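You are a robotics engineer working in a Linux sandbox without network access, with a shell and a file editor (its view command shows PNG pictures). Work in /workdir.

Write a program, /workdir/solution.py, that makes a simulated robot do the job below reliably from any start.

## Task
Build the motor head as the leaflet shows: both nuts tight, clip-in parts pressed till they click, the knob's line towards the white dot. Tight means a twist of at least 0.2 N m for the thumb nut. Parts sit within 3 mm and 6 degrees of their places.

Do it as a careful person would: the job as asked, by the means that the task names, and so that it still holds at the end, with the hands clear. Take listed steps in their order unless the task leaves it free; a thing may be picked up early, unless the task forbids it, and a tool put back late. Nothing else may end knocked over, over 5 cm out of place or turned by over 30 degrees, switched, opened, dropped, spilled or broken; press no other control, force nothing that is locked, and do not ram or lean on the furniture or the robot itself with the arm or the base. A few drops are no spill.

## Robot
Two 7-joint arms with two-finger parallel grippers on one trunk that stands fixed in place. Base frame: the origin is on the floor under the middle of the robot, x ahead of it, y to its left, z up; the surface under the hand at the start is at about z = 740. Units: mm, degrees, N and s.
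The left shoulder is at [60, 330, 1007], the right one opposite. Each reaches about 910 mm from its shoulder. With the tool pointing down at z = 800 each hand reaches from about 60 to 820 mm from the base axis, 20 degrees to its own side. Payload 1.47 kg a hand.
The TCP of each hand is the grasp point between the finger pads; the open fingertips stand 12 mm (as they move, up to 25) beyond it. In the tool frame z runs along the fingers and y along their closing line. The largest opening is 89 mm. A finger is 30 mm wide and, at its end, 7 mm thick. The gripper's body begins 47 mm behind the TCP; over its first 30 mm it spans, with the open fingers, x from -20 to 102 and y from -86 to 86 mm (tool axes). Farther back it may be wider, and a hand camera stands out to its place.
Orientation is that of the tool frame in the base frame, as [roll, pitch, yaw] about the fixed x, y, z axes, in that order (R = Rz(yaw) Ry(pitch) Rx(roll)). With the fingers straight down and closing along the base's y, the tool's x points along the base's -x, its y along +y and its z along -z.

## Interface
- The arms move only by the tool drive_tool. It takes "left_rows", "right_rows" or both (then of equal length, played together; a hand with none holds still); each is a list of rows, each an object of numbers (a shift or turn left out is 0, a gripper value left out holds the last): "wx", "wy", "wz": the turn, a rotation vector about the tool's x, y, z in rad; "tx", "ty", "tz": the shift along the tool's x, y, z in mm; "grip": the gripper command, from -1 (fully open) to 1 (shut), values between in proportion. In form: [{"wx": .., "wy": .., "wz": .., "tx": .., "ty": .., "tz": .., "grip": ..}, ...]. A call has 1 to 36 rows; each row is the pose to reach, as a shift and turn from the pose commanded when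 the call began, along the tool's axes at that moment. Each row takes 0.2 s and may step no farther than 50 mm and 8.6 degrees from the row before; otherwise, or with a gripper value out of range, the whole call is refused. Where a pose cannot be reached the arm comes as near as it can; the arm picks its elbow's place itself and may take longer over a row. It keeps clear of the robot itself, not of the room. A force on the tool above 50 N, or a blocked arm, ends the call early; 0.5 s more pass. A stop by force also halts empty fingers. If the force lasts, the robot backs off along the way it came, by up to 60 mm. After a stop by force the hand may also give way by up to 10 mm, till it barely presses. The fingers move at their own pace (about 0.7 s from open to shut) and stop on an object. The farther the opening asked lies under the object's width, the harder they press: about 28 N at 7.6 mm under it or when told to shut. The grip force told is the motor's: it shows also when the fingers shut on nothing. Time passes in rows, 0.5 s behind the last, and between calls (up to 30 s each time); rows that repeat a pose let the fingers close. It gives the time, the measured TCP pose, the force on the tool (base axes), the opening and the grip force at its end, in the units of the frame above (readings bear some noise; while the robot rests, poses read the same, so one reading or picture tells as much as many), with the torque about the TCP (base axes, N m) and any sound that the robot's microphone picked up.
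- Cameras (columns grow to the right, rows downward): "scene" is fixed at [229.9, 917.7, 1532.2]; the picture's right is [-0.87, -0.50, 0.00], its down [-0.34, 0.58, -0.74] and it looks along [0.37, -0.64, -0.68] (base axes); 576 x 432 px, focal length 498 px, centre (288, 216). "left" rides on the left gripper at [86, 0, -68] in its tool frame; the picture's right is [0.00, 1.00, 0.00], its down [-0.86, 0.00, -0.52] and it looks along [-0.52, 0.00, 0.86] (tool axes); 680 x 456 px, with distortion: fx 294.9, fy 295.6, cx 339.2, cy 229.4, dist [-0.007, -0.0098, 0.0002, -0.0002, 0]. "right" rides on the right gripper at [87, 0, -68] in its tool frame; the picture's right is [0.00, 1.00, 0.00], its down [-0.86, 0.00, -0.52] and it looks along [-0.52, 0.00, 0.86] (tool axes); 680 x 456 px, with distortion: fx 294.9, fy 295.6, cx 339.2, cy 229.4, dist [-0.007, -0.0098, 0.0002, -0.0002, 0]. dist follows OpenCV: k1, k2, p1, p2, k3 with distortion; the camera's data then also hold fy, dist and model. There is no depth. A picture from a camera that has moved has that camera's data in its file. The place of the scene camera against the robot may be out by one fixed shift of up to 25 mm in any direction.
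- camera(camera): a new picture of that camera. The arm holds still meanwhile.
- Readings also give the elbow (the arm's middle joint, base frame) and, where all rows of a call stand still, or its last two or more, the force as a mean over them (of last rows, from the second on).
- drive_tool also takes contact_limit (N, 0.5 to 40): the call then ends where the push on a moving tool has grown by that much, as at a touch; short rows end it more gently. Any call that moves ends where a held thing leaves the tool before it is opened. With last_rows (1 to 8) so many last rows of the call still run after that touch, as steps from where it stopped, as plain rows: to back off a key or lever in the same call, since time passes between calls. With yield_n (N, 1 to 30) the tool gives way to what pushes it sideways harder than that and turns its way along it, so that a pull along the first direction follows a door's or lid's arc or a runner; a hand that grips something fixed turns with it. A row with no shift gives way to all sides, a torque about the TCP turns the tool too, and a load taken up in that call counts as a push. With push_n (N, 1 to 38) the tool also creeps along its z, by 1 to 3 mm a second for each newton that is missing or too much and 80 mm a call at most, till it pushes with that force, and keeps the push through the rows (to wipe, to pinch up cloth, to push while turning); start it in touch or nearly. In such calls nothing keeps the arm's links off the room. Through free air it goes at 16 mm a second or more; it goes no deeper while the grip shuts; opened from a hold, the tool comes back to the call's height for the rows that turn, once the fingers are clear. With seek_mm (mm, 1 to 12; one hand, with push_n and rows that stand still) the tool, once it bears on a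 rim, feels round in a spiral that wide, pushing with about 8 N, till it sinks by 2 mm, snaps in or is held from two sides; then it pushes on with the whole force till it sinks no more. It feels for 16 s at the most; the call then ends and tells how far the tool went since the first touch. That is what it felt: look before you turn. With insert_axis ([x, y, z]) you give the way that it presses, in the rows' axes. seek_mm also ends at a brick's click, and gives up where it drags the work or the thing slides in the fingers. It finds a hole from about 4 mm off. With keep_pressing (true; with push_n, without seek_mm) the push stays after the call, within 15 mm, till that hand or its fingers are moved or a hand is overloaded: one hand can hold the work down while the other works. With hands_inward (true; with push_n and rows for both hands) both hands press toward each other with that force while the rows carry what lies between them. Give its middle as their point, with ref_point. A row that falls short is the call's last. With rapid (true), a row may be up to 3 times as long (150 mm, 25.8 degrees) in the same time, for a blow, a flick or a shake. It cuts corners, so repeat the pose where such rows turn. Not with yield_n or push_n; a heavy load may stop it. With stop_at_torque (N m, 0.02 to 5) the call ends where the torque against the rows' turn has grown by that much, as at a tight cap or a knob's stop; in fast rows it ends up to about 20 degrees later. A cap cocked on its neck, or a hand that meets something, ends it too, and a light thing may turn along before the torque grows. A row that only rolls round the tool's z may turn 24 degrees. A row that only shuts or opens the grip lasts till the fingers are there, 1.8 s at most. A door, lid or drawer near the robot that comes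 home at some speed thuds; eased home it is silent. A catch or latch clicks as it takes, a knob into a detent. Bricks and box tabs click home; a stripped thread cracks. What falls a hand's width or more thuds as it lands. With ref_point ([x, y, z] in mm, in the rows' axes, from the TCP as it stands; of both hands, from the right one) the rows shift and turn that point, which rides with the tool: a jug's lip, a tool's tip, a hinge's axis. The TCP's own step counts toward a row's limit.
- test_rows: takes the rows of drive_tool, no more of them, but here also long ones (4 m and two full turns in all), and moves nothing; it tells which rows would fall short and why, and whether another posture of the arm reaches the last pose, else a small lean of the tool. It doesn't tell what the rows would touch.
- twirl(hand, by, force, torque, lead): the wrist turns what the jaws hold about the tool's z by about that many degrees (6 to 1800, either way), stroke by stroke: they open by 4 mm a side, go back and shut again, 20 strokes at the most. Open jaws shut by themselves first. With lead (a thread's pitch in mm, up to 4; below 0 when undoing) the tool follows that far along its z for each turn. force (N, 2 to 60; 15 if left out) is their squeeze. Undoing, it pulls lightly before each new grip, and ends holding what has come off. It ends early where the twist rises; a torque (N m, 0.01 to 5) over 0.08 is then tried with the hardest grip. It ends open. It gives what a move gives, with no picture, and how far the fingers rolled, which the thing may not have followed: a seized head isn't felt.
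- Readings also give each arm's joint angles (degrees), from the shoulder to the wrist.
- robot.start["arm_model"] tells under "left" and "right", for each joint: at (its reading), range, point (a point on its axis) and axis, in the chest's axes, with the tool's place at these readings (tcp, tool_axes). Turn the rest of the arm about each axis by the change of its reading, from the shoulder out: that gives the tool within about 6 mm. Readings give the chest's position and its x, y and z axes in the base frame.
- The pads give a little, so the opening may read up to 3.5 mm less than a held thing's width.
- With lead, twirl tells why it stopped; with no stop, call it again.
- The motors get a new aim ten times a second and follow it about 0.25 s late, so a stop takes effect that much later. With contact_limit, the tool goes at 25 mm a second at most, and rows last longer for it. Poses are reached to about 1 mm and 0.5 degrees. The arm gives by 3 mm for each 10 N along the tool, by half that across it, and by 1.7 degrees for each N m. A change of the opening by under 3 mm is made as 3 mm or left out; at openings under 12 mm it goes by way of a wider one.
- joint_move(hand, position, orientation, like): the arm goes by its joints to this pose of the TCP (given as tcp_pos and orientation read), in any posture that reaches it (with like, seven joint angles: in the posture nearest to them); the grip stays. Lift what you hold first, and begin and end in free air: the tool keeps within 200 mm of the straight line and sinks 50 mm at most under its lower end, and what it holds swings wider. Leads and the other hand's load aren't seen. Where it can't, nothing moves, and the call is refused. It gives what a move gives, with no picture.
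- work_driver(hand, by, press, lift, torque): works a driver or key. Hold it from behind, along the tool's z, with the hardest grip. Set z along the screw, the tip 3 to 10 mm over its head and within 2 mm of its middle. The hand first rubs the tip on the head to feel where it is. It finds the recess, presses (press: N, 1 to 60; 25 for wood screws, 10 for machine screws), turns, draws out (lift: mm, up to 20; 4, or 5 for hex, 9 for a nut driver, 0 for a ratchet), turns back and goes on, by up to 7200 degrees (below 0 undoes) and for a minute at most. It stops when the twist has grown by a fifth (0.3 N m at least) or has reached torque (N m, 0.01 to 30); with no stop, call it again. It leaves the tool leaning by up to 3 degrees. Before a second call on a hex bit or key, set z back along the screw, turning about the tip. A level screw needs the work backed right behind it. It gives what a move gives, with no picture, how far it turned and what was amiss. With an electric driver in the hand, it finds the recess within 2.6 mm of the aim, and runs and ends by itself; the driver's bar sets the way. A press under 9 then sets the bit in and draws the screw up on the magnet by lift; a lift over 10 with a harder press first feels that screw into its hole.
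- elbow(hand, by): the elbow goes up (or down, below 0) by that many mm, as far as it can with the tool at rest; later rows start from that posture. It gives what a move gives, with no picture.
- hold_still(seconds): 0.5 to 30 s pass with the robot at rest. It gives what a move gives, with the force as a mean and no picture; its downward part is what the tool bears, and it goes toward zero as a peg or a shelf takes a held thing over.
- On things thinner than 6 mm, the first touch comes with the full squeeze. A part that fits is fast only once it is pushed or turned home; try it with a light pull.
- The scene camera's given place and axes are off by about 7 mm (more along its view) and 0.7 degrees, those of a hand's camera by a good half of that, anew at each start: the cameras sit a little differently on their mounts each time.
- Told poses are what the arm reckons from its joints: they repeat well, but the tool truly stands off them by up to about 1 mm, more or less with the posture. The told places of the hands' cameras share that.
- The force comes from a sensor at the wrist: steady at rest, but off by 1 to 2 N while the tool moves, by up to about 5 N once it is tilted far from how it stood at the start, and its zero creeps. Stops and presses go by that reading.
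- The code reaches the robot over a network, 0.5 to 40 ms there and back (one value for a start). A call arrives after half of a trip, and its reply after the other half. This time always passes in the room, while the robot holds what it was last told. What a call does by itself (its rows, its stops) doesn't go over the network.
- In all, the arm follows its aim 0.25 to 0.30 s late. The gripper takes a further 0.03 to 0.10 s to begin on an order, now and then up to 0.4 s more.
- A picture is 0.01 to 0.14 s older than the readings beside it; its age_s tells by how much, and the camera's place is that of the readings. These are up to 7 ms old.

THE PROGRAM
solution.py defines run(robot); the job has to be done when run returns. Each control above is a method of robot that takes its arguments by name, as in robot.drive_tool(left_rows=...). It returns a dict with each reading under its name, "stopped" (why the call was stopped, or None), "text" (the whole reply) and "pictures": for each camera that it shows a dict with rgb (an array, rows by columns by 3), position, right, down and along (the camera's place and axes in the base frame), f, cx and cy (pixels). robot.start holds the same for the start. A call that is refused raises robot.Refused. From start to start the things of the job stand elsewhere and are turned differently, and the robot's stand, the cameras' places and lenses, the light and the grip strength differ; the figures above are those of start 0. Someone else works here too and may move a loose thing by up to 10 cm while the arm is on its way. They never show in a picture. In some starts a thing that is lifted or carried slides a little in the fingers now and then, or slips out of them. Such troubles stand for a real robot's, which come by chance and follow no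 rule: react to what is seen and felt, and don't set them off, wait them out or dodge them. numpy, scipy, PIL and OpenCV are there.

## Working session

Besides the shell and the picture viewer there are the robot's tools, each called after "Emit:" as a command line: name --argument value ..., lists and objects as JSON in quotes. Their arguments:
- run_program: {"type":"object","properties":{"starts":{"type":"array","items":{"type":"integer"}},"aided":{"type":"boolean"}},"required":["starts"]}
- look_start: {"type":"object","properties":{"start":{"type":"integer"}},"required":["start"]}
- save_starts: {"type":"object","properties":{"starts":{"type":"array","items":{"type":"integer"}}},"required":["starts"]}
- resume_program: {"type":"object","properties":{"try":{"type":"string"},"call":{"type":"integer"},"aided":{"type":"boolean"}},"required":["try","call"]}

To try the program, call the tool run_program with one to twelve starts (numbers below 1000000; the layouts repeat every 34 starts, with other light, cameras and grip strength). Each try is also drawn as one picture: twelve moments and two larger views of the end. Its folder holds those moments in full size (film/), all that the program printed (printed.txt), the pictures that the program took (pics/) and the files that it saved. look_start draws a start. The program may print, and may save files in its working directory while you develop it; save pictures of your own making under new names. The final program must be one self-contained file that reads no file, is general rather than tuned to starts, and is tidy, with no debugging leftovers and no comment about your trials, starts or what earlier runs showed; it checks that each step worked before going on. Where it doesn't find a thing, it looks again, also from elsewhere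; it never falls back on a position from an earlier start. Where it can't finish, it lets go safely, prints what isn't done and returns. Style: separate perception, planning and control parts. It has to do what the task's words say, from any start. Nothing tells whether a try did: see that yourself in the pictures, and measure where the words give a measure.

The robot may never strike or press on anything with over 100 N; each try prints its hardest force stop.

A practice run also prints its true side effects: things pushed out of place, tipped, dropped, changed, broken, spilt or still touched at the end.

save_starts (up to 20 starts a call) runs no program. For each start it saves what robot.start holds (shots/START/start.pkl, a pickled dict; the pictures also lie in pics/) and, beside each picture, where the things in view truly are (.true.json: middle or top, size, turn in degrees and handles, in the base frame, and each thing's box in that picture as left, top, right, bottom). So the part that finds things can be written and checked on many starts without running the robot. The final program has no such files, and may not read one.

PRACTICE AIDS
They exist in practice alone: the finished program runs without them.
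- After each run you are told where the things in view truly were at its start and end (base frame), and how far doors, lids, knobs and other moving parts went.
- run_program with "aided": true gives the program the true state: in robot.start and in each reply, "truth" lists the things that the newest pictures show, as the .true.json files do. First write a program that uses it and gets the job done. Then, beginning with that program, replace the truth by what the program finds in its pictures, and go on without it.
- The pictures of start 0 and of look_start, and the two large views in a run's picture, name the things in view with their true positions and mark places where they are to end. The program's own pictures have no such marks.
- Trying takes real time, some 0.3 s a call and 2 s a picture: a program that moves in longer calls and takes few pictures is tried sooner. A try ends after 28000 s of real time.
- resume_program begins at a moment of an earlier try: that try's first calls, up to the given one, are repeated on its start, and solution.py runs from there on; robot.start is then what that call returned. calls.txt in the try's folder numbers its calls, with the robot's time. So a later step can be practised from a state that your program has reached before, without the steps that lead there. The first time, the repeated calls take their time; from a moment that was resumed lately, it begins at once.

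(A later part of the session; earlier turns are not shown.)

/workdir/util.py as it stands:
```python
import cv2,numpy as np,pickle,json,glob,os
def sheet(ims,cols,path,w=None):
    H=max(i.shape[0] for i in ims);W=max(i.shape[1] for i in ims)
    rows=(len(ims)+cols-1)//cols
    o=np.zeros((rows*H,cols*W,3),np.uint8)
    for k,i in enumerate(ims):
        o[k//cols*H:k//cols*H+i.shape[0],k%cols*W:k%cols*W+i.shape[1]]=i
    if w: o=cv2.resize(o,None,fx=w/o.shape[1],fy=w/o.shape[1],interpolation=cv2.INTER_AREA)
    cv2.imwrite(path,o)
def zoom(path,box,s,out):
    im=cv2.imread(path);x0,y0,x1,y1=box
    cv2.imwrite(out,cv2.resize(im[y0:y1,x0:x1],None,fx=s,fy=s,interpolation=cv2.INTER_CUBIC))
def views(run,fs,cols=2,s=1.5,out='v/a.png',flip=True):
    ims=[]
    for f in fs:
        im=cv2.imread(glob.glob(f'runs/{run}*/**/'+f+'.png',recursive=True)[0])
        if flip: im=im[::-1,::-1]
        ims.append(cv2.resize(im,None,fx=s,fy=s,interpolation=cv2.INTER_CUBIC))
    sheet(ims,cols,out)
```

Emit:
run_program --starts '[69,71,85,88,90,96]'

```text
start 69: the program ran to its end; ended at 2486 s after 1073 calls; force stops 1, the hardest at 50 N; side effects: none; picture: runs/036_start69/film.png
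truly, at the start (base frame, mm): head deck middle [669.0, 90.0, 818.0], turned 93.0 degrees; motor gasket middle [827.0, -338.0, 745.0], turned 117.0 degrees; built motor middle [750.0, -175.0, 796.0], turned -82.0 degrees; motor mount middle [693.0, -365.0, 747.0], turned -82.0 degrees; exhaust filter middle [621.0, -440.0, 770.0], turned -103.0 degrees; head cover middle [690.0, 433.0, 814.0], turned -82.0 degrees; air filter pad middle [509.0, 305.0, 747.0], turned -100.0 degrees; silencer block middle [492.0, -337.0, 773.0], turned 51.0 degrees; silencer block middle [580.0, -343.0, 773.0], turned 31.0 degrees; cord post middle [437.0, 347.0, 749.0], turned -25.0 degrees; cord post middle [458.0, 243.0, 749.0], turned -156.0 degrees; speed board middle [630.0, -260.0, 748.0], turned 86.0 degrees; round capacitor middle [595.0, -137.0, 751.0], turned 5.0 degrees; square relay middle [530.0, -245.0, 751.0], turned -2.0 degrees; thumb nut middle [495.0, 373.0, 749.0], turned -70.0 degrees; thumb nut middle [551.0, -187.0, 749.0], turned -36.0 degrees
truly, at the end (base frame, mm): head deck middle [629.0, 104.0, 818.0], turned 96.0 degrees; head cover middle [629.0, 104.0, 822.0], turned 97.0 degrees; cord post middle [613.0, 247.0, 765.0], turned 149.0 degrees; thumb nut middle [562.0, 158.0, 889.0], turned -152.0 degrees; thumb nut middle [575.0, 37.0, 889.0], turned 25.0 degrees; red rocker middle [694.0, 69.0, 878.0], turned 97.0 degrees; pilot lens middle [707.0, 113.0, 880.0], turned 155.0 degrees; speed knob middle [682.0, 155.0, 889.0], turned 94.0 degrees; air grille middle [629.0, 104.0, 894.0], turned 12.0 degrees; clip-in handle middle [629.0, 104.0, 904.0], turned 97.0 degrees
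Setback: the gasket didn't go into its place.
Setback: the gasket lies off its place.
Setback: the fingers didn't close on the rocker.
Setback: the fingers didn't close on the rocker.
Setback: the fingers didn't close on the rocker.
Setback: the fingers didn't close on the rocker.
The motor head is built.

start 71: the program ran to its end; ended at 3299 s after 1468 calls; force stops 0; side effects: mh foam0 on the floor; picture: runs/036_start71/film.png
truly, at the start (base frame, mm): head deck middle [645.0, 216.0, 818.0], turned 91.0 degrees; motor gasket middle [732.0, -265.0, 745.0], turned -180.0 degrees; built motor middle [697.0, -102.0, 796.0], turned -83.0 degrees; motor mount middle [595.0, -243.0, 747.0], turned 145.0 degrees; exhaust filter middle [603.0, -366.0, 770.0], turned -120.0 degrees; head cover middle [706.0, 575.0, 814.0], turned 97.0 degrees; air filter pad middle [425.0, 421.0, 747.0], turned 79.0 degrees; silencer block middle [448.0, -265.0, 773.0], turned 96.0 degrees; silencer block middle [482.0, -167.0, 773.0], turned 124.0 degrees; cord post middle [394.0, 232.0, 749.0], turned 65.0 degrees; cord post middle [480.0, 385.0, 749.0], turned 87.0 degrees; speed board middle [537.0, -58.0, 748.0], turned 41.0 degrees; round capacitor middle [472.0, 30.0, 751.0], turned -47.0 degrees; square relay middle [481.0, 250.0, 751.0], turned -100.0 degrees; thumb nut middle [526.0, 517.0, 749.0], turned -30.0 degrees; thumb nut middle [549.0, -174.0, 749.0], turned -5.0 degrees
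truly, at the end (base frame, mm): head deck middle [645.0, 216.0, 818.0], turned 91.0 degrees; motor gasket middle [732.0, -265.0, 745.0], turned -180.0 degrees; built motor middle [697.0, -102.0, 796.0], turned -83.0 degrees; motor mount middle [595.0, -243.0, 747.0], turned 145.0 degrees; exhaust filter middle [603.0, -366.0, 770.0], turned -120.0 degrees; head cover middle [706.0, 575.0, 814.0], turned 97.0 degrees; air filter pad middle [425.0, 421.0, 747.0], turned 79.0 degrees; silencer block middle [647.0, 130.0, 781.0], turned 91.0 degrees; cord post middle [648.0, 72.0, 765.0], turned -134.0 degrees; cord post middle [641.0, 360.0, 765.0], turned 106.0 degrees; speed board middle [731.0, 218.0, 776.0], turned 91.0 degrees; round capacitor middle [708.0, 156.0, 771.0], turned -22.0 degrees; square relay middle [705.0, 280.0, 763.0], turned -179.0 degrees; thumb nut middle [526.0, 517.0, 749.0], turned -30.0 degrees; thumb nut middle [549.0, -174.0, 749.0], turned -5.0 degrees; red rocker middle [480.0, 101.0, 753.0], turned -68.0 degrees
Setback: the cord post slipped out of the fingers.
Setback: the capacitor slipped out of the fingers.
Setback: the capacitor is upside down.
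Setback: the silencer slipped out of the fingers.
Setback: the silencer has slid in the fingers.
Setback: the silencer slipped out of the fingers.
Setback: the silencer isn't where it was.
Setback: no way was found to move the silencer.
Setback: the silencer wasn't found.
Setback: the silencer wasn't found.
Setback: the silencer wasn't found.
Setback: the silencer wasn't found.
Setback: the silencer wasn't found.
Setback: the silencer wasn't found.
Setback: the silencer wasn't found.
Setback: the silencer wasn't found.
Setback: the silencer wasn't found.
Not done: silencer, exhaust filter, gasket, motor, motor mount, cover, thumb nut, thumb nut, pilot lens, rocker, knob, air filter pad, vent cap, handle.

start 85: the program ran to its end; ended at 2707 s after 1178 calls; force stops 0; side effects: none; picture: runs/036_start85/film.png
truly, at the start (base frame, mm): head deck middle [656.0, 230.0, 818.0], turned -90.0 degrees; motor gasket middle [882.0, -181.0, 745.0], turned -174.0 degrees; built motor middle [685.0, -20.0, 796.0], turned 174.0 degrees; motor mount middle [646.0, -234.0, 747.0], turned 159.0 degrees; exhaust filter middle [711.0, -315.0, 770.0], turned 169.0 degrees; head cover middle [677.0, 656.0, 814.0], turned 24.0 degrees; air filter pad middle [478.0, 404.0, 747.0], turned -176.0 degrees; silencer block middle [834.0, -70.0, 773.0], turned -20.0 degrees; silencer block middle [647.0, -143.0, 773.0], turned -87.0 degrees; cord post middle [454.0, 471.0, 749.0], turned -87.0 degrees; cord post middle [469.0, 1.0, 749.0], turned -42.0 degrees; speed board middle [429.0, -120.0, 748.0], turned 70.0 degrees; round capacitor middle [572.0, -81.0, 751.0], turned -62.0 degrees; square relay middle [573.0, -216.0, 751.0], turned -99.0 degrees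; thumb nut middle [595.0, 458.0, 749.0], turned -179.0 degrees; thumb nut middle [459.0, 74.0, 749.0], turned 96.0 degrees
truly, at the end (base frame, mm): head deck middle [653.0, 230.0, 818.0], turned -91.0 degrees; built motor middle [653.0, 230.0, 814.0], turned -91.0 degrees; head cover middle [653.0, 230.0, 822.0], turned -91.0 degrees; air filter pad middle [654.0, 230.0, 887.0], turned 110.0 degrees; silencer block middle [655.0, 315.0, 781.0], turned -91.0 degrees; cord post middle [656.0, 374.0, 765.0], turned -105.0 degrees; thumb nut middle [715.0, 290.0, 889.0], turned 7.0 degrees; thumb nut middle [714.0, 168.0, 889.0], turned 102.0 degrees; red rocker middle [594.0, 273.0, 878.0], turned -91.0 degrees; pilot lens middle [575.0, 232.0, 880.0], turned -136.0 degrees; speed knob middle [595.0, 187.0, 889.0], turned -92.0 degrees; air grille middle [653.0, 230.0, 894.0], turned -179.0 degrees; clip-in handle middle [653.0, 230.0, 904.0], turned 89.0 degrees
Setback: the relay is upside down.
Setback: the gasket lies off its place.
Setback: the motor mount isn't where it was.
The motor head is built.

start 88: the program ran to its end; ended at 3584 s after 1627 calls; force stops 0; side effects: none; picture: runs/036_start88/film.png
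truly, at the start (base frame, mm): head deck middle [606.0, 230.0, 818.0], turned -90.0 degrees; motor gasket middle [746.0, -258.0, 745.0], turned 138.0 degrees; built motor middle [700.0, -25.0, 796.0], turned -82.0 degrees; motor mount middle [605.0, -171.0, 747.0], turned 26.0 degrees; exhaust filter middle [629.0, -257.0, 770.0], turned -94.0 degrees; head cover middle [658.0, 529.0, 814.0], turned 1.0 degrees; air filter pad middle [457.0, 454.0, 747.0], turned -96.0 degrees; silencer block middle [441.0, -220.0, 773.0], turned -114.0 degrees; silencer block middle [516.0, -153.0, 773.0], turned -76.0 degrees; cord post middle [392.0, 71.0, 749.0], turned 7.0 degrees; cord post middle [462.0, 207.0, 749.0], turned 94.0 degrees; speed board middle [563.0, 3.0, 748.0], turned 128.0 degrees; round capacitor middle [697.0, -149.0, 751.0], turned -108.0 degrees; square relay middle [510.0, -105.0, 751.0], turned -106.0 degrees; thumb nut middle [394.0, 176.0, 749.0], turned 79.0 degrees; thumb nut middle [378.0, 13.0, 749.0], turned -134.0 degrees
truly, at the end (base frame, mm): head deck middle [621.0, 232.0, 818.0], turned -90.0 degrees; head cover middle [621.0, 231.0, 822.0], turned -90.0 degrees; air filter pad middle [457.0, 454.0, 747.0], turned -96.0 degrees; cord post middle [620.0, 88.0, 765.0], turned 179.0 degrees; cord post middle [621.0, 376.0, 765.0], turned -120.0 degrees; thumb nut middle [682.0, 292.0, 889.0], turned 116.0 degrees; thumb nut middle [681.0, 170.0, 889.0], turned 151.0 degrees; red rocker middle [561.0, 273.0, 878.0], turned 90.0 degrees; pilot lens middle [543.0, 231.0, 880.0], turned -165.0 degrees; speed knob middle [502.0, -11.0, 749.0], turned 27.0 degrees; air grille middle [428.0, 542.0, 747.0], turned -8.0 degrees; clip-in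 handle middle [610.0, 566.0, 772.0], turned -30.0 degrees
Setback: the silencer has been moved.
Setback: the silencer has been moved.
Setback: the cord post has slid in the fingers.
Setback: the silencer has been moved.
Setback: the silencer has been moved.
Setback: the speed board slipped out of the fingers.
Setback: the relay slipped out of the fingers.
Setback: the gasket lies off its place.
Setback: the thumb nut slipped out of the fingers.
Setback: the knob slipped out of the fingers.
Setback: the left arm fell short.
Setback: the knob slipped out of the fingers.
Setback: the knob didn't go into its place.
Setback: the knob didn't go into its place.
Setback: the knob didn't go into its place.
Setback: the knob didn't go into its place.
Setback: the knob didn't go into its place.
Setback: the knob didn't go into its place.
Setback: the left arm fell short.
Setback: the knob didn't go into its place.
Setback: the knob slipped out of the fingers.
Not done: knob, air filter pad, vent cap, handle.

start 90: the program ran to its end; ended at 2072 s after 890 calls; force stops 1, the hardest at 50 N; side effects: none; picture: runs/036_start90/film.png
truly, at the start (base frame, mm): head deck middle [612.0, 94.0, 818.0], turned -90.0 degrees; motor gasket middle [705.0, -320.0, 745.0], turned -90.0 degrees; built motor middle [700.0, -175.0, 796.0], turned -82.0 degrees; motor mount middle [725.0, -413.0, 747.0], turned 172.0 degrees; exhaust filter middle [429.0, -352.0, 770.0], turned 107.0 degrees; head cover middle [674.0, 473.0, 814.0], turned 87.0 degrees; air filter pad middle [484.0, 319.0, 747.0], turned 52.0 degrees; silencer block middle [518.0, -338.0, 773.0], turned 83.0 degrees; silencer block middle [506.0, -122.0, 773.0], turned -178.0 degrees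; cord post middle [589.0, -140.0, 749.0], turned 49.0 degrees; cord post middle [452.0, -54.0, 749.0], turned 57.0 degrees; speed board middle [810.0, -383.0, 748.0], turned 172.0 degrees; round capacitor middle [390.0, 76.0, 751.0], turned -177.0 degrees; square relay middle [595.0, -228.0, 751.0], turned 88.0 degrees; thumb nut middle [391.0, 201.0, 749.0], turned 175.0 degrees; thumb nut middle [385.0, -161.0, 749.0], turned -51.0 degrees
truly, at the end (base frame, mm): head deck middle [612.0, 94.0, 818.0], turned -90.0 degrees; head cover middle [612.0, 94.0, 822.0], turned -90.0 degrees; cord post middle [612.0, -50.0, 765.0], turned 165.0 degrees; cord post middle [612.0, 238.0, 765.0], turned 135.0 degrees; thumb nut middle [673.0, 155.0, 889.0], turned 102.0 degrees; thumb nut middle [673.0, 33.0, 889.0], turned 120.0 degrees; red rocker middle [552.0, 136.0, 878.0], turned 90.0 degrees; pilot lens middle [534.0, 94.0, 880.0], turned 171.0 degrees; speed knob middle [554.0, 50.0, 889.0], turned -90.0 degrees; air grille middle [612.0, 94.0, 894.0], turned -64.0 degrees; clip-in handle middle [612.0, 94.0, 904.0], turned 90.0 degrees
Setback: the fingers didn't close on the motor.
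Setback: the motor mount isn't where it was.
The motor head is built.

start 96: the program ran to its end; ended at 2549 s after 1106 calls; force stops 0; side effects: none; picture: runs/036_start96/film.png
truly, at the start (base frame, mm): head deck middle [698.0, 251.0, 818.0], turned -89.0 degrees; motor gasket middle [859.0, -182.0, 745.0], turned 37.0 degrees; built motor middle [737.0, -24.0, 796.0], turned 2.0 degrees; motor mount middle [480.0, -208.0, 747.0], turned -147.0 degrees; exhaust filter middle [580.0, -83.0, 770.0], turned 82.0 degrees; head cover middle [721.0, 663.0, 814.0], turned -87.0 degrees; air filter pad middle [581.0, 494.0, 747.0], turned 32.0 degrees; silencer block middle [738.0, -232.0, 773.0], turned 78.0 degrees; silencer block middle [632.0, -281.0, 773.0], turned 84.0 degrees; cord post middle [480.0, 314.0, 772.0], turned -90.0 degrees; cord post middle [480.0, 257.0, 772.0], turned -90.0 degrees; speed board middle [623.0, 22.0, 768.0], turned -97.0 degrees; round capacitor middle [435.0, 29.0, 751.0], turned 163.0 degrees; square relay middle [570.0, 20.0, 751.0], turned -177.0 degrees; thumb nut middle [439.0, 162.0, 749.0], turned 175.0 degrees; thumb nut middle [440.0, -28.0, 749.0], turned -120.0 degrees
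truly, at the end (base frame, mm): head deck middle [657.0, 254.0, 818.0], turned -89.0 degrees; built motor middle [657.0, 254.0, 814.0], turned 91.0 degrees; head cover middle [658.0, 254.0, 822.0], turned -89.0 degrees; air filter pad middle [659.0, 253.0, 887.0], turned -176.0 degrees; silencer block middle [655.0, 340.0, 781.0], turned -89.0 degrees; cord post middle [654.0, 398.0, 765.0], turned -103.0 degrees; thumb nut middle [717.0, 317.0, 889.0], turned -105.0 degrees; thumb nut middle [720.0, 195.0, 889.0], turned -25.0 degrees; red rocker middle [597.0, 295.0, 878.0], turned -89.0 degrees; pilot lens middle [580.0, 253.0, 880.0], turned -118.0 degrees; speed knob middle [601.0, 209.0, 889.0], turned -89.0 degrees; air grille middle [658.0, 254.0, 894.0], turned 38.0 degrees; clip-in handle middle [658.0, 254.0, 904.0], turned 91.0 degrees
Setback: the capacitor is upside down.
Setback: the relay is upside down.
Setback: the gasket isn't lying as it seemed to.
Setback: the motor mount isn't where it was.
The motor head is built.
```

```bash
cd /workdir && ls runs/036_start71 runs/036_start88 && ls runs/036_start71/pics | wc -l && ls runs/036_start71/pics | head -5 && head -20 runs/036_start71/calls.txt | cut -c1-300; cat runs/036_start88/printed.txt | head -40
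```

```text
runs/036_start71:
calls.txt
film
film.png
pics
printed.txt
solution.py

runs/036_start88:
calls.txt
film
film.png
pics
printed.txt
solution.py
900
000_left.json
000_left.png
000_right.json
000_right.png
000_scene.json
1 3.6 s joint_move
2 4.6 s drive_tool
3 6.5 s joint_move
4 6.5 s camera
5 8.4 s joint_move
6 8.4 s camera
7 11.7 s joint_move
8 11.7 s camera
9 14.2 s joint_move
10 14.2 s camera
11 15.6 s joint_move
12 15.6 s camera
13 18.3 s joint_move
14 18.3 s camera
15 20.0 s joint_move
16 20.1 s camera
17 24.2 s joint_move
18 25.1 s drive_tool
19 28.7 s joint_move
20 28.7 s camera
Setback: the silencer has been moved.
Setback: the silencer has been moved.
Setback: the cord post has slid in the fingers.
Setback: the silencer has been moved.
Setback: the silencer has been moved.
Setback: the speed board slipped out of the fingers.
Setback: the relay slipped out of the fingers.
Setback: the gasket lies off its place.
Setback: the thumb nut slipped out of the fingers.
Setback: the knob slipped out of the fingers.
Setback: the left arm fell short.
Setback: the knob slipped out of the fingers.
Setback: the knob didn't go into its place.
Setback: the knob didn't go into its place.
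Setback: the knob didn't go into its place.
Setback: the knob didn't go into its place.
Setback: the knob didn't go into its place.
Setback: the knob didn't go into its place.
Setback: the left arm fell short.
Setback: the knob didn't go into its place.
Setback: the knob slipped out of the fingers.
Not done: knob, air filter pad, vent cap, handle.
```

View /workdir/runs/036_start71/film.png

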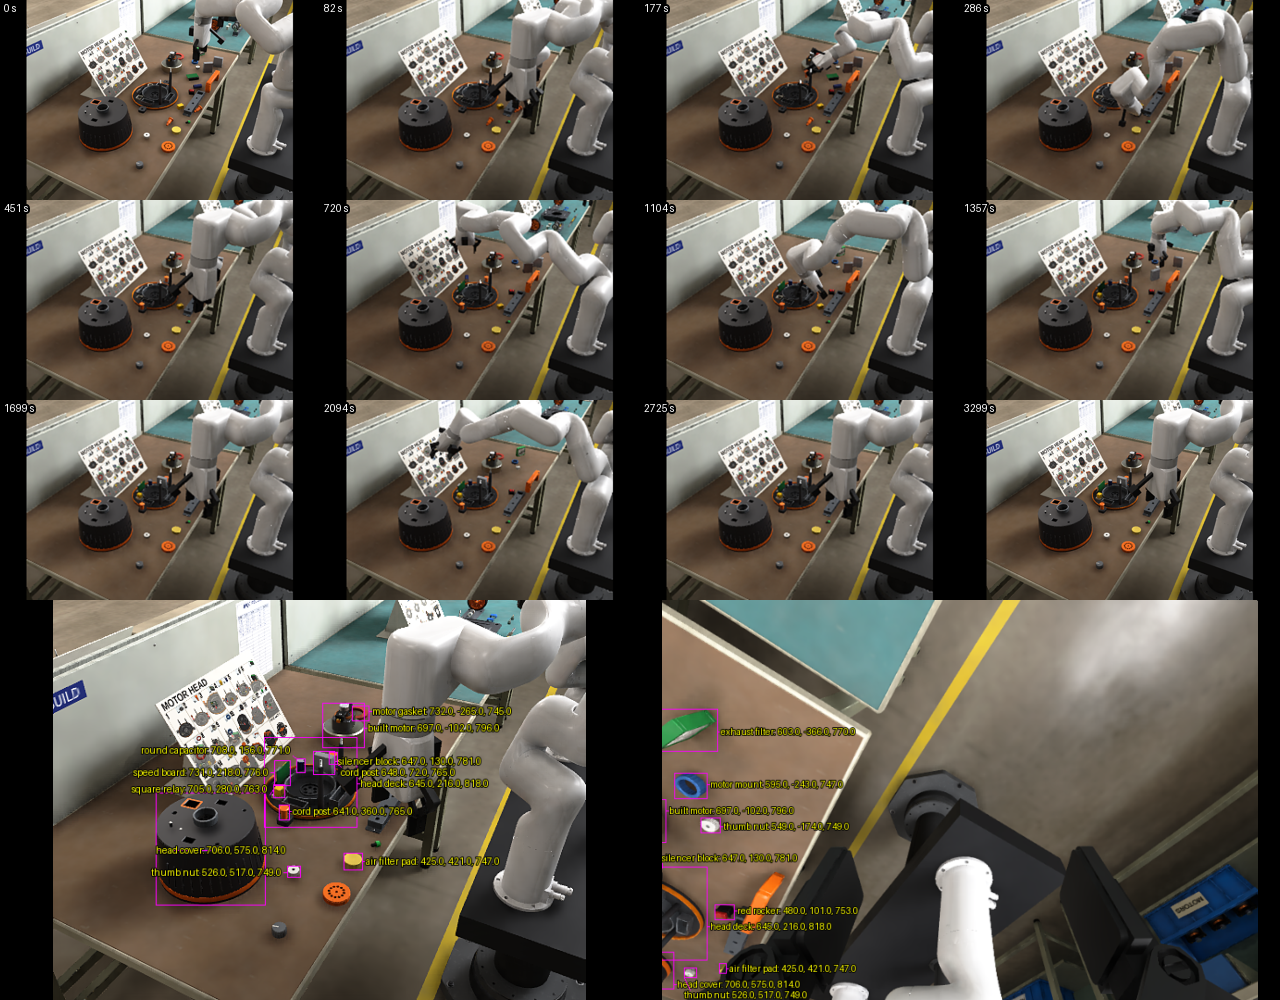

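View /workdir/runs/036_start88/film.png

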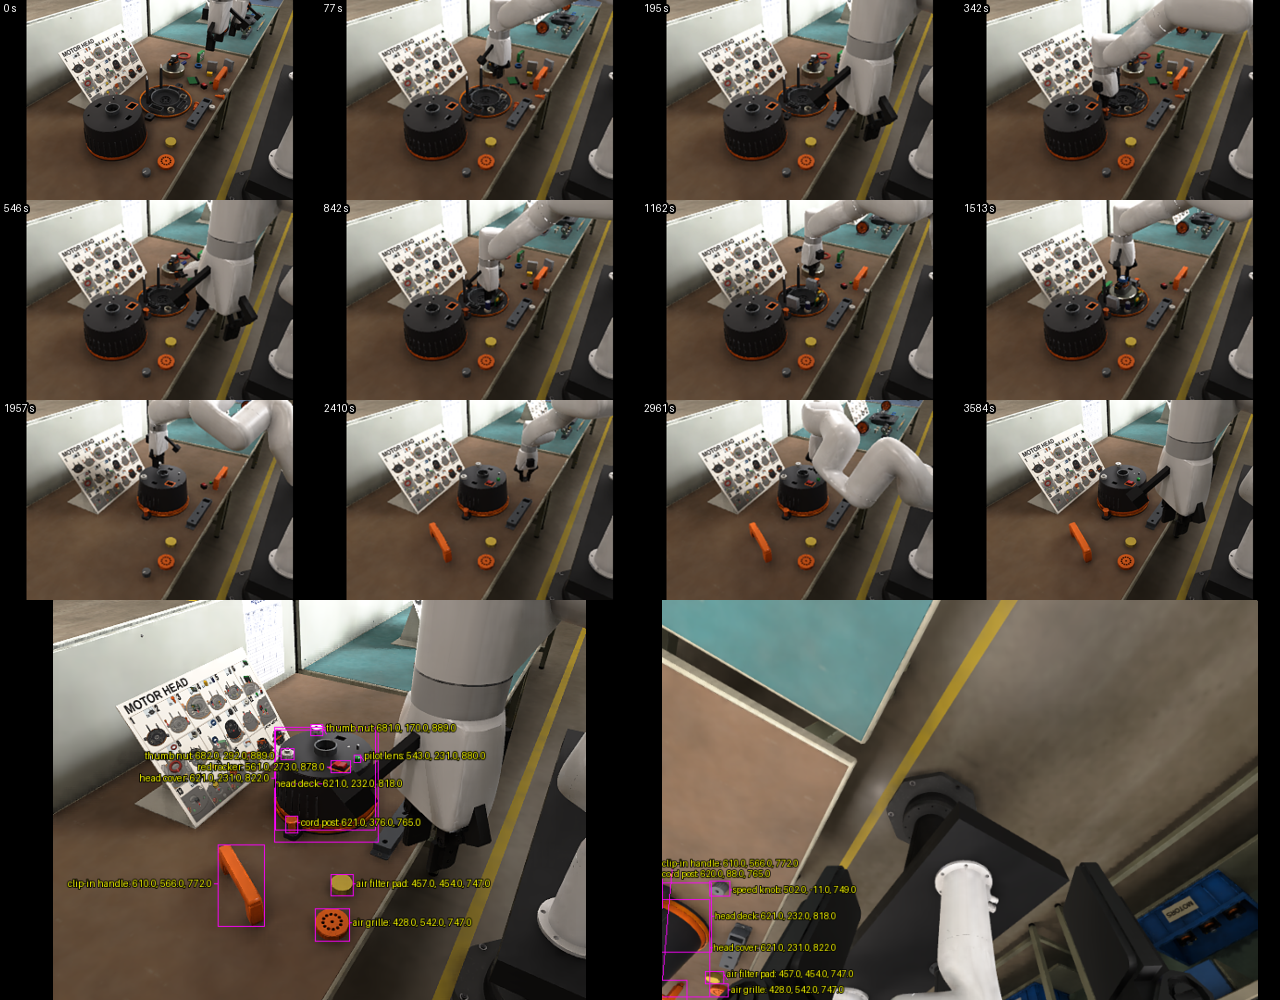

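```bash
cd /workdir && ls runs/036_start71/pics | sed -n '7,14p'; cat runs/036_start71/pics/$(ls runs/036_start71/pics | sed -n '9p'); echo; cat m.py; grep -c camera runs/036_start71/calls.txt; grep -c camera runs/036_start88/calls.txt; ls runs/036_start88/pics | tail -3
```

```text
005_left.json
005_left.png
007_left.json
007_left.png
010_left.json
010_left.png
012_left.json
012_left.png
{"position": [621.2, -1.4, 1119.0], "right": [-0.9842, 0.1744, 0.0315], "down": [0.1772, 0.9718, 0.1555], "along": [-0.0035, 0.1587, -0.9874], "f": 294.9, "cx": 339.2, "cy": 229.4, "fy": 295.6, "dist": [-0.007, -0.0098, 0.0002, -0.0002, 0], "model": "radial", "age_s": 0.038}
import sys,glob,cv2
from util import sheet
r=sorted(glob.glob('/workdir/runs/'+sys.argv[1]+'*'))[0]
ims=[]
for n in sys.argv[2:]:
    f=glob.glob(r+'/i%03d_*'%int(n))[0];im=cv2.resize(cv2.imread(f),None,fx=.62,fy=.62,interpolation=cv2.INTER_AREA);cv2.putText(im,f.split('/')[-1],(3,14),0,.5,(255,255,255));ims.append(im)
sheet(ims,min(len(ims),3) if len(ims)!=4 else 2,'v/a.png')
447
237
994_left.png
996_left.json
996_left.png
```

```bash
cd /workdir && cat src/20_catalogue.py
```

```text
# ======================================================================================
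# Catalogue: what the things look like, how they may lie, where they are held and where they belong
# ======================================================================================

ORANGE, RED, YELLOW, GREEN, BLUE, NAVY, WHITE, GREY, SLATE, BLACK, TABLE, ANY, PRINT = range(13)
MIRROR = TABLE

TABLE_TOP, TABLE_WIDTH = 740.0, 1350.0
OPEN = 88.8
FINGER_GAP = 5.0  # between an open finger and a part
CLIP = dict(clips=True, push=45.0)

UPRIGHT, UPSIDE_DOWN = np.eye(4), turn(X, 180)
ON_X_SIDE, ON_Y_SIDE = turn(Y, 90), turn(X, 90)


@dataclass(eq=False)
class Grip:
    """A place to hold a part: the pads close along an axis of the part, on a patch of its faces."""
    axis: np.ndarray
    width: float
    centre: tuple = None
    patch: tuple = None      # the patch's size across and along the part's z; a line on a round face
    penalty: float = 0.0
    headings: int = 1        # in how many directions about the part's z the same grip can be taken
    steepest: float = 180.0  # how far the tool may lean from the part's z
    way_out: float = 0.0     # how far the hand backs out before it rises, since a finger may lie under the part

    @property
    def openings(self):
        """Of the fingers as they hold the part, and as they come and go."""
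        return self.width, min(self.width + 2 * FINGER_GAP, OPEN)


@dataclass(eq=False)
class Kind:
    """One kind of thing. Its frame has z along the way it is put in, and the origin at its foot."""
    name: str
    shape: Shape
    colour: int
    order: int = 1           # how often it looks the same in one turn about z; 0 if it is round
    rests: tuple = (UPRIGHT,)
    rare_rests: tuple = ()
    reversible: bool = False  # whether it looks the same upside down
    grips: tuple = ()
    entry: float = 0.0       # its way from the mouth of its place down to its seat
    lead_in: float = 3.5     # how much of that way it has to go till it can't catch on anything
    squeeze: float = OPEN    # how far under its width the jaws are told to shut
    touch: float = 4.0       # the force with which its place is felt for
    stride: float = 1.0      # the scale of the steps by which its place is felt for
    feels: int = 22          # how often its place is felt for in one hold; in a light grip it creeps with each touch
    push: float = 0.0        # the most force with which the fingertips press it home; 0 if it is set down by hand
    push_point: tuple = (0, 0)
    push_opening: int = 0    # of the fingers as they press
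    clips: bool = False
    tight: bool = False      # whether it needs a push all the way in; upside down it drops in and doesn't click

    def resting(self, rest):
        """The pose in which it lies so on the table, with its middle over the origin."""
        centred = rest @ shift(*-self.shape.centre)
        return shift(z=TABLE_TOP - moved(centred, self.shape.hull)[:, 2].min()) @ centred

    def is_resting(self, place):
        """Whether a pose is one of the usual ways to lie on the table."""
        ways = (rest @ symmetry for rest in self.rests for symmetry in self.symmetries(24))
        return any(dot(way[2, :3], place[2, :3]) > 0.99 for way in ways)

    def symmetries(self, steps=12):
        """The turns that leave it looking the same."""
        count = self.order or steps
        return [turn(Z, 360 * k / count) for k in range(count)]

    def reversal(self):
        """The turn that makes its two ends change places."""
        return shift(z=self.shape.high[2]) @ UPSIDE_DOWN


@dataclass(eq=False)
class Thing:
    kind: Kind
    pose: np.ndarray

    @property
    def centre(self):
        return moved(self.pose, self.kind.shape.centre)


def clearance(points, things, limit=30.0):
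    """How far points are from the nearest of some things, up to a limit; below 0 inside one."""
    flat = points.reshape(-1, 3)
    nearest = np.full(len(flat), limit)
    low, high = flat.min(0) - limit, flat.max(0) + limit
    for thing in things:
        shape, centre = thing.kind.shape, thing.centre
        if (centre + shape.radius > low).all() and (centre - shape.radius < high).all():
            local = moved(inverse(thing.pose), flat)
            near = (np.abs(local - shape.centre) < shape.high - shape.centre + limit).all(1)
            if near.any():
                nearest[near] = np.minimum(nearest[near], shape.clearance(local[near]))
    return nearest.reshape(points.shape[:-1])


def mirrored(make):
    return [make(1), make(-1)]


def mark(size, z, colour, at=(0, 0), **options):
    return Solid(size, (z, z), colour, at, **options)


DECK_FLOOR, WELL_FLOOR, COVER_TOP = 8.0, 12.0, 132.0

DECK = Kind("deck", Shape([
    Solid(241, (0, DECK_FLOOR), BLACK, edges=False),
    Solid(247, (7, 16), ORANGE, hole=241),
    Solid(139, (DECK_FLOOR, 30), BLACK, hole=133),
    Solid(133, (DECK_FLOOR, WELL_FLOOR), BLACK, edges=False),
    Solid(55.5, (WELL_FLOOR, 14.5), BLACK, hole=49.6),
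    *mirrored(lambda s: Solid((29.4, 63.6), (DECK_FLOOR, 26), BLACK, (86 * s, 0), hole=(23.3, 57.6))),
    Solid((67.5, 23.3), (DECK_FLOOR, 18), BLACK, (0, -86), hole=(61.5, 17.5)),
    Solid((71.4, 27.3), (DECK_FLOOR, 26), BLACK, (0, 87), hole=(65.3, 21.3)),
    Solid(31, (DECK_FLOOR, 22), WHITE, (-62, -62), hole=24),
    Solid((29.4, 29.4), (DECK_FLOOR, 18), WHITE, (62, -62), hole=(23.2, 23.2)),
    *mirrored(lambda s: Solid((36, 34), (0, 15), BLACK, (142 * s, 0), bevel=2)),
    *mirrored(lambda s: mark(11, 15, BLACK, (144 * s, 0))),
    *mirrored(lambda s: Solid(14, (DECK_FLOOR, 138), BLACK, (61 * s, 61))),
    *mirrored(lambda s: Solid(6, (138, 156), ANY, (61 * s, 61))),
], 4), BLACK)

COVER = Kind("cover", Shape([
    Solid(232, (0, 6), BLACK, edges=False),
    Solid(237, (6, 18), ORANGE),
    *[Solid(229 - 5.5 * k, (18 + 28 * k, 46 + 28 * k), BLACK, edges=False) for k in range(4)],
    Solid(210, (COVER_TOP - 2, COVER_TOP), BLACK),
    Solid(52, (COVER_TOP, 148.5), BLACK, hole=44),
    Solid(5.7, (COVER_TOP, 143), ANY, (44, -58)),
    mark((33, 40), COVER_TOP, ORANGE, (-42, -60), hole=(24, 31)),
    mark(5.4, COVER_TOP, WHITE, (44, -35)),
    mark(10.5, COVER_TOP, BLACK, (0, -78)),
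    *mirrored(lambda s: mark(7.8, COVER_TOP, BLACK, (61 * s, 61))),
    *mirrored(lambda s: mark((15, 24), COVER_TOP, BLACK, (70 * s, 0))),
], 4), BLACK, grips=(Grip(Y, 52, (0, 0, 140.5), (0, 16), headings=24, steepest=30),), entry=18, lead_in=16.3)

RACK = Kind("rack", Shape([
    Solid((200, 40), (0, 22), SLATE, bevel=1.5),
    Solid((226, 30), (0, 3), ANY, edges=False),
    *[mark(size, 22, BLACK, (x, 0)) for size, x in ((11, -84), (11, -27), (10.2, 25), ((23.3, 30.4), 77))],
]), SLATE)

LEAFLET = Kind("leaflet", Shape([Solid((420, 301), (-3, 0), PRINT)], 10), WHITE, rests=(turn(X, 60),))

LEAFLET_FOOT = Kind("leaflet's foot", Shape([Solid((430, 200), (0, 3), PRINT, (0, 92))], 20), WHITE)
FOOT_UNDER_LEAFLET = shift(y=-150.5) @ turn(X, -60)

POST = Kind("cord post", Shape([
    Solid(9.4, (0, 13), ORANGE, bevel=1), Solid(15.7, (13, 39), ORANGE), Solid(25, (39, 45), ORANGE, bevel=2),
], 2), ORANGE, order=0, rests=(turn(Y, 80),), rare_rests=(UPSIDE_DOWN, turn(Y, 105)),
    grips=(Grip(Y, 25, (0, 0, 42), (0, 5)), Grip(Z, 45, (0, 0, 22.5), (6, 6), 6), Grip(Y, 15.7, (0, 0, 22), (0, 16), 12)),
    entry=13, **CLIP)

BOARD = Kind("speed board", Shape([
    Solid((60, 16), (0, 10.5), BLACK, bevel=1), Solid((68, 2), (10.5, 56), GREEN, (0, 3)),
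    Solid((26, 10), (20, 50), ANY, (15, -3)), Solid((19, 7), (41, 51), YELLOW, (-18, -1.5)),
]), GREEN, rests=(UPRIGHT, ON_Y_SIDE), rare_rests=(turn(X, -95),),
    grips=(Grip(X, 68, (0, 3, 34), (2, 44)), Grip(Z, 56, (0, 3, 28), (2, 56), 6), Grip(X, 60, (0, -3, 5.2), (9, 9), 12)),
    entry=10, push_point=(0, 3), **CLIP)

CAPACITOR = Kind("capacitor", Shape([
    Solid(22, (0, 46), NAVY, bevel=1), mark(19, 46, WHITE),
], 2), NAVY, order=0, rests=(UPRIGHT, ON_X_SIDE), rare_rests=(UPSIDE_DOWN,),
    grips=(Grip(Y, 22, (0, 0, 23), (0, 44)), Grip(Z, 46, (0, 0, 23), (14, 14), 3)), entry=14, tight=True, **CLIP)

RELAY = Kind("relay", Shape([
    Solid((22, 22), (0, 30), YELLOW, bevel=1.5),
], 2), YELLOW, order=4, rests=(UPRIGHT, ON_X_SIDE), reversible=True,
    grips=(Grip(Y, 22, (0, 0, 15), (19, 27)), Grip(Z, 30, (0, 0, 15), (19, 19), 3)), entry=10, tight=True, **CLIP)

SILENCER = Kind("silencer", Shape([
    Solid((22, 56), (0, 66), GREY, bevel=2),
]), GREY, order=2, rare_rests=(ON_X_SIDE, ON_Y_SIDE), reversible=True,
    grips=(Grip(X, 22, (0, 0, 33), (52, 62)), Grip(Y, 56, (0, 0, 33), (18, 62), 4)), entry=18,
    lead_in=9, squeeze=6, feels=8, push=6)

FILTER = Kind("exhaust filter", Shape([
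    Solid((64, 20), (0, 60), GREEN, hole=None, bevel=1),
    Solid((52, 20.6), (6, 52), ANY, edges=False),
]), GREEN, order=2, rare_rests=(ON_X_SIDE, ON_Y_SIDE),
    grips=(Grip(Y, 20, (0, 0, 30), (60, 58)), Grip(X, 64, (0, 0, 30), (18, 58), 4)), entry=18,
    push=30)

GASKET = Kind("gasket", Shape([
    Solid(92, (0, 10), RED, hole=59, bevel=1),
]), RED, order=0, reversible=True,
    grips=(Grip(Y, 20.6, (0, 35.7, 5), (24, 9)),), entry=8, lead_in=4.5, squeeze=6, feels=8)

MOTOR = Kind("motor", Shape([
    Solid(129.4, (0, 39), MIRROR), Solid(122.2, (39, 44.5), GREY),
    Solid((80, 44), (44.5, 78), SLATE, edges=False), Solid((62, 60), (44.5, 78), SLATE, edges=False),
    Solid(56, (78, 88), ANY, edges=False), Solid((118, 14), (78, 90), ANY, edges=False),
    Solid((95.5, 27), (88, 98), BLACK, bevel=1), *mirrored(lambda s: Solid(9, (98, 100), WHITE, (37 * s, 0))),
    Solid(29.6, (98, 112.5), ANY, bevel=0.8), mark(27, 112.5, WHITE, edges=False),
], 2.5), SLATE, order=2, grips=(Grip(Y, 60, (0, 0, 61), (30, 30), steepest=45),), entry=12, push=10)

MOUNT = Kind("motor mount", Shape([
    Solid(42, (0, 15), BLUE, hole=30.5, bevel=1),
], 2), BLUE, order=0, rare_rests=(ON_X_SIDE,), reversible=True,
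    grips=(Grip(Y, 43, (0, 0, 7.5), (0, 14)),), entry=12,
    lead_in=5.5, squeeze=0.5, touch=1.6, stride=0.8, feels=7, push=20, push_opening=26)

NUT = Kind("thumb nut", Shape([
    Solid(13.7, (0, 7), ANY), Solid(27, (7, 18), WHITE, bevel=1), mark(6, 18, BLACK),
], 2), WHITE, order=0, rare_rests=(UPSIDE_DOWN, ON_X_SIDE),
    grips=(Grip(Y, 27, (0, 0, 12.5), (0, 10)),), entry=16, push=3)

LAMP = Kind("pilot lens", Shape([
    Solid(8.6, (0, 11.7), BLACK, bevel=1), Solid(14, (11.7, 17), GREEN), Solid(14, (13, 22.3), GREEN, bevel=2.5),
], 1.5), GREEN, order=0, rests=(ON_X_SIDE,), rare_rests=(UPSIDE_DOWN,),
    grips=(Grip(Y, 14, (0, 0, 16), (0, 8)), Grip(Z, 22.3, (0, 0, 11.2), (6, 6), 6)), entry=11.7, **CLIP)

ROCKER = Kind("rocker", Shape([
    Solid((21.5, 28.7), (0, 16.8), BLACK), Solid((26, 33), (16.8, 19), BLACK), Solid((18, 25), (19, 25), RED, bevel=1),
], 2), RED, order=2, rests=(UPRIGHT, turn(Y, 82), turn(X, 82)), rare_rests=(UPSIDE_DOWN,),
    grips=(Grip(X, 26, (0, 0, 18), (33, 2)), Grip(Y, 33, (0, 0, 18), (26, 2), 3), Grip(X, 18, (0, 0, 22), (23, 5), 2),
           Grip(X, 21.5, (0, 0, 8), (26, 14), 8), Grip(Y, 28.7, (0, 0, 8), (19, 14), 8)), entry=14.5, lead_in=6, **CLIP)

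KNOB = Kind("knob", Shape([
    Solid(29, (0, 17.8), GREY, bevel=1.5), mark((3, 13), 17.8, WHITE, (0, 7)),
], 1.5), GREY, rare_rests=(UPSIDE_DOWN, ON_X_SIDE),
    grips=(Grip(Y, 29.7, (0, 0, 9), (0, 15), headings=24),), entry=10, **CLIP)

PAD = Kind("air filter pad", Shape([
    Solid(41, (0, 15), YELLOW, bevel=1.5),
], 2), YELLOW, order=0, rare_rests=(ON_X_SIDE,), reversible=True,
    grips=(Grip(Y, 41, (0, 0, 7.5), (0, 13)),), entry=16.5, squeeze=5, feels=8, push=6)

CAP = Kind("vent cap", Shape([
    Solid(59, (0, 15), ORANGE, hole=52, bevel=2), Solid(53, (10.5, 15), ORANGE, edges=False),
    mark(6, 15, BLACK), mark(42, 15, ANY, hole=30, edges=False),
], 2.5), ORANGE, order=0, rare_rests=(UPSIDE_DOWN, ON_X_SIDE),
    grips=(Grip(Y, 59, (0, 0, 7.5), (0, 13)),), entry=10, **CLIP)

HANDLE = Kind("handle", Shape([
    Solid((160, 26), (49.5, 63.5), ORANGE, bevel=3),
    *mirrored(lambda s: Solid((20, 26), (8.6, 49.5), ORANGE, (70 * s, 0), bevel=2)),
    *mirrored(lambda s: Solid((13.4, 22), (0, 8.6), ORANGE, (70 * s, 0), bevel=1)),
]), ORANGE, order=2, rests=(UPRIGHT, ON_Y_SIDE), rare_rests=(UPSIDE_DOWN,),
    grips=(Grip(Y, 26, (0, 0, 56.5), (60, 9)), Grip(X, 20, (70, 0, 28), (22, 38), 10, way_out=50)), entry=8.6, **CLIP)

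# Everything on the table. Of things alike in colour the larger come first, so that no small one is seen in a large one.
LANDMARKS = (LEAFLET, COVER, DECK, RACK, GASKET, HANDLE, FILTER, MOTOR)
SMALL_PARTS = (BOARD, SILENCER, SILENCER, CAP, PAD, MOUNT, RELAY, CAPACITOR, POST, POST, NUT, NUT, KNOB, ROCKER, LAMP)

# Places in the rack in which a part stands upright.
NESTS = ((POST, RACK, shift(-84, 0, 9)), (POST, RACK, shift(-27, 0, 9)),
         (LAMP, RACK, shift(25, 0, 10.3)), (ROCKER, RACK, shift(77, 0, 5.2)))

# The leaflet's steps in their order: the part, what it goes onto, and its seat in that thing's frame.
STEPS = (
    (POST, DECK, shift(-144, 0, 2)), (POST, DECK, shift(144, 0, 2)),
    (BOARD, DECK, shift(0, -86, DECK_FLOOR)),
    (CAPACITOR, DECK, shift(-62, -62, DECK_FLOOR)), (RELAY, DECK, shift(62, -62, DECK_FLOOR)),
    (SILENCER, DECK, shift(-86, 0, DECK_FLOOR)), (SILENCER, DECK, shift(86, 0, DECK_FLOOR)),
    (FILTER, DECK, shift(0, 87, DECK_FLOOR)),
    (GASKET, DECK, shift(0, 0, WELL_FLOOR)),
    (MOTOR, DECK, shift(0, 0, WELL_FLOOR + 6)),
    (MOUNT, MOTOR, shift(0, 0, 98.5)),
    (COVER, DECK, shift(0, 0, DECK_FLOOR)),
    (NUT, COVER, shift(-61, 61, COVER_TOP)), (NUT, COVER, shift(61, 61, COVER_TOP)),
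    (LAMP, COVER, shift(0, -78, COVER_TOP - 11.7)), (ROCKER, COVER, shift(-42, -60, COVER_TOP - 15)),
    (KNOB, COVER, shift(44, -58, COVER_TOP + 0.2)),
    (PAD, COVER, shift(0, 0, COVER_TOP)),
    (CAP, COVER, shift(0, 0, COVER_TOP + 6)),
    (HANDLE, COVER, shift(0, 0, COVER_TOP - 8)),
)


def fingertip(opening):
    """How far the fingertips stand beyond the TCP."""
    return np.sqrt(55.0 ** 2 - (opening / 2 - 9) ** 2) - 30.04


@functools.lru_cache(maxsize=None)
def hand_kind(opening):
    """The gripper, its camera and the wrist in the tool frame."""
    tip, side = fingertip(opening), opening / 2

    def finger(s):
        return [Solid((31, 7), (tip - 42, tip), BLACK, (0, s * (side + 3.5))),
                Solid((17, 12), (tip - 42, tip - 7), BLACK, (0, s * (side + 6)), edges=False),
                Solid((28, 22), (tip - 58, tip - 34), BLACK, (0, s * (side + 8)), edges=False),
                Solid((28, side + 42), (tip - 85, tip - 52), BLACK, (0, s * (side + 42) / 2), edges=False)]
    return Kind("hand", Shape([
        *finger(1), *finger(-1),
        Solid((56, 100), (-80, -46), BLACK, edges=False), Solid((78, 100), (-150, -80), BLACK, edges=False),
        Solid((34, 38), (-132, -83), BLACK, (-46, 0), edges=False),
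        Solid((46, 46), (-105, -60), BLACK, (90, 0), edges=False),
        Solid((70, 30), (-165, -105), BLACK, (65, 0), edges=False),
        Solid(96, (-290, -150), ANY, edges=False),
    ], 6), BLACK)


def fingertip_kind():
    """The ends of the open fingers, by which a hand's camera finds out how it sits."""
    tip, side = 11.45, OPEN / 2
    return Kind("fingertips", Shape([solid for s in (1, -1) for solid in (
        Solid((30.9, 5), (tip - 9, tip), BLACK, (0.6, s * (side + 4.5))),
        Solid((29.1, 2), (tip - 9, tip - 0.9), BLACK, (0.6, s * (side + 1))),
        Solid((30.9, 7), (tip - 39, tip - 9), BLACK, (0.6, s * (side + 3.5)), edges=False))], 1), BLACK)
```

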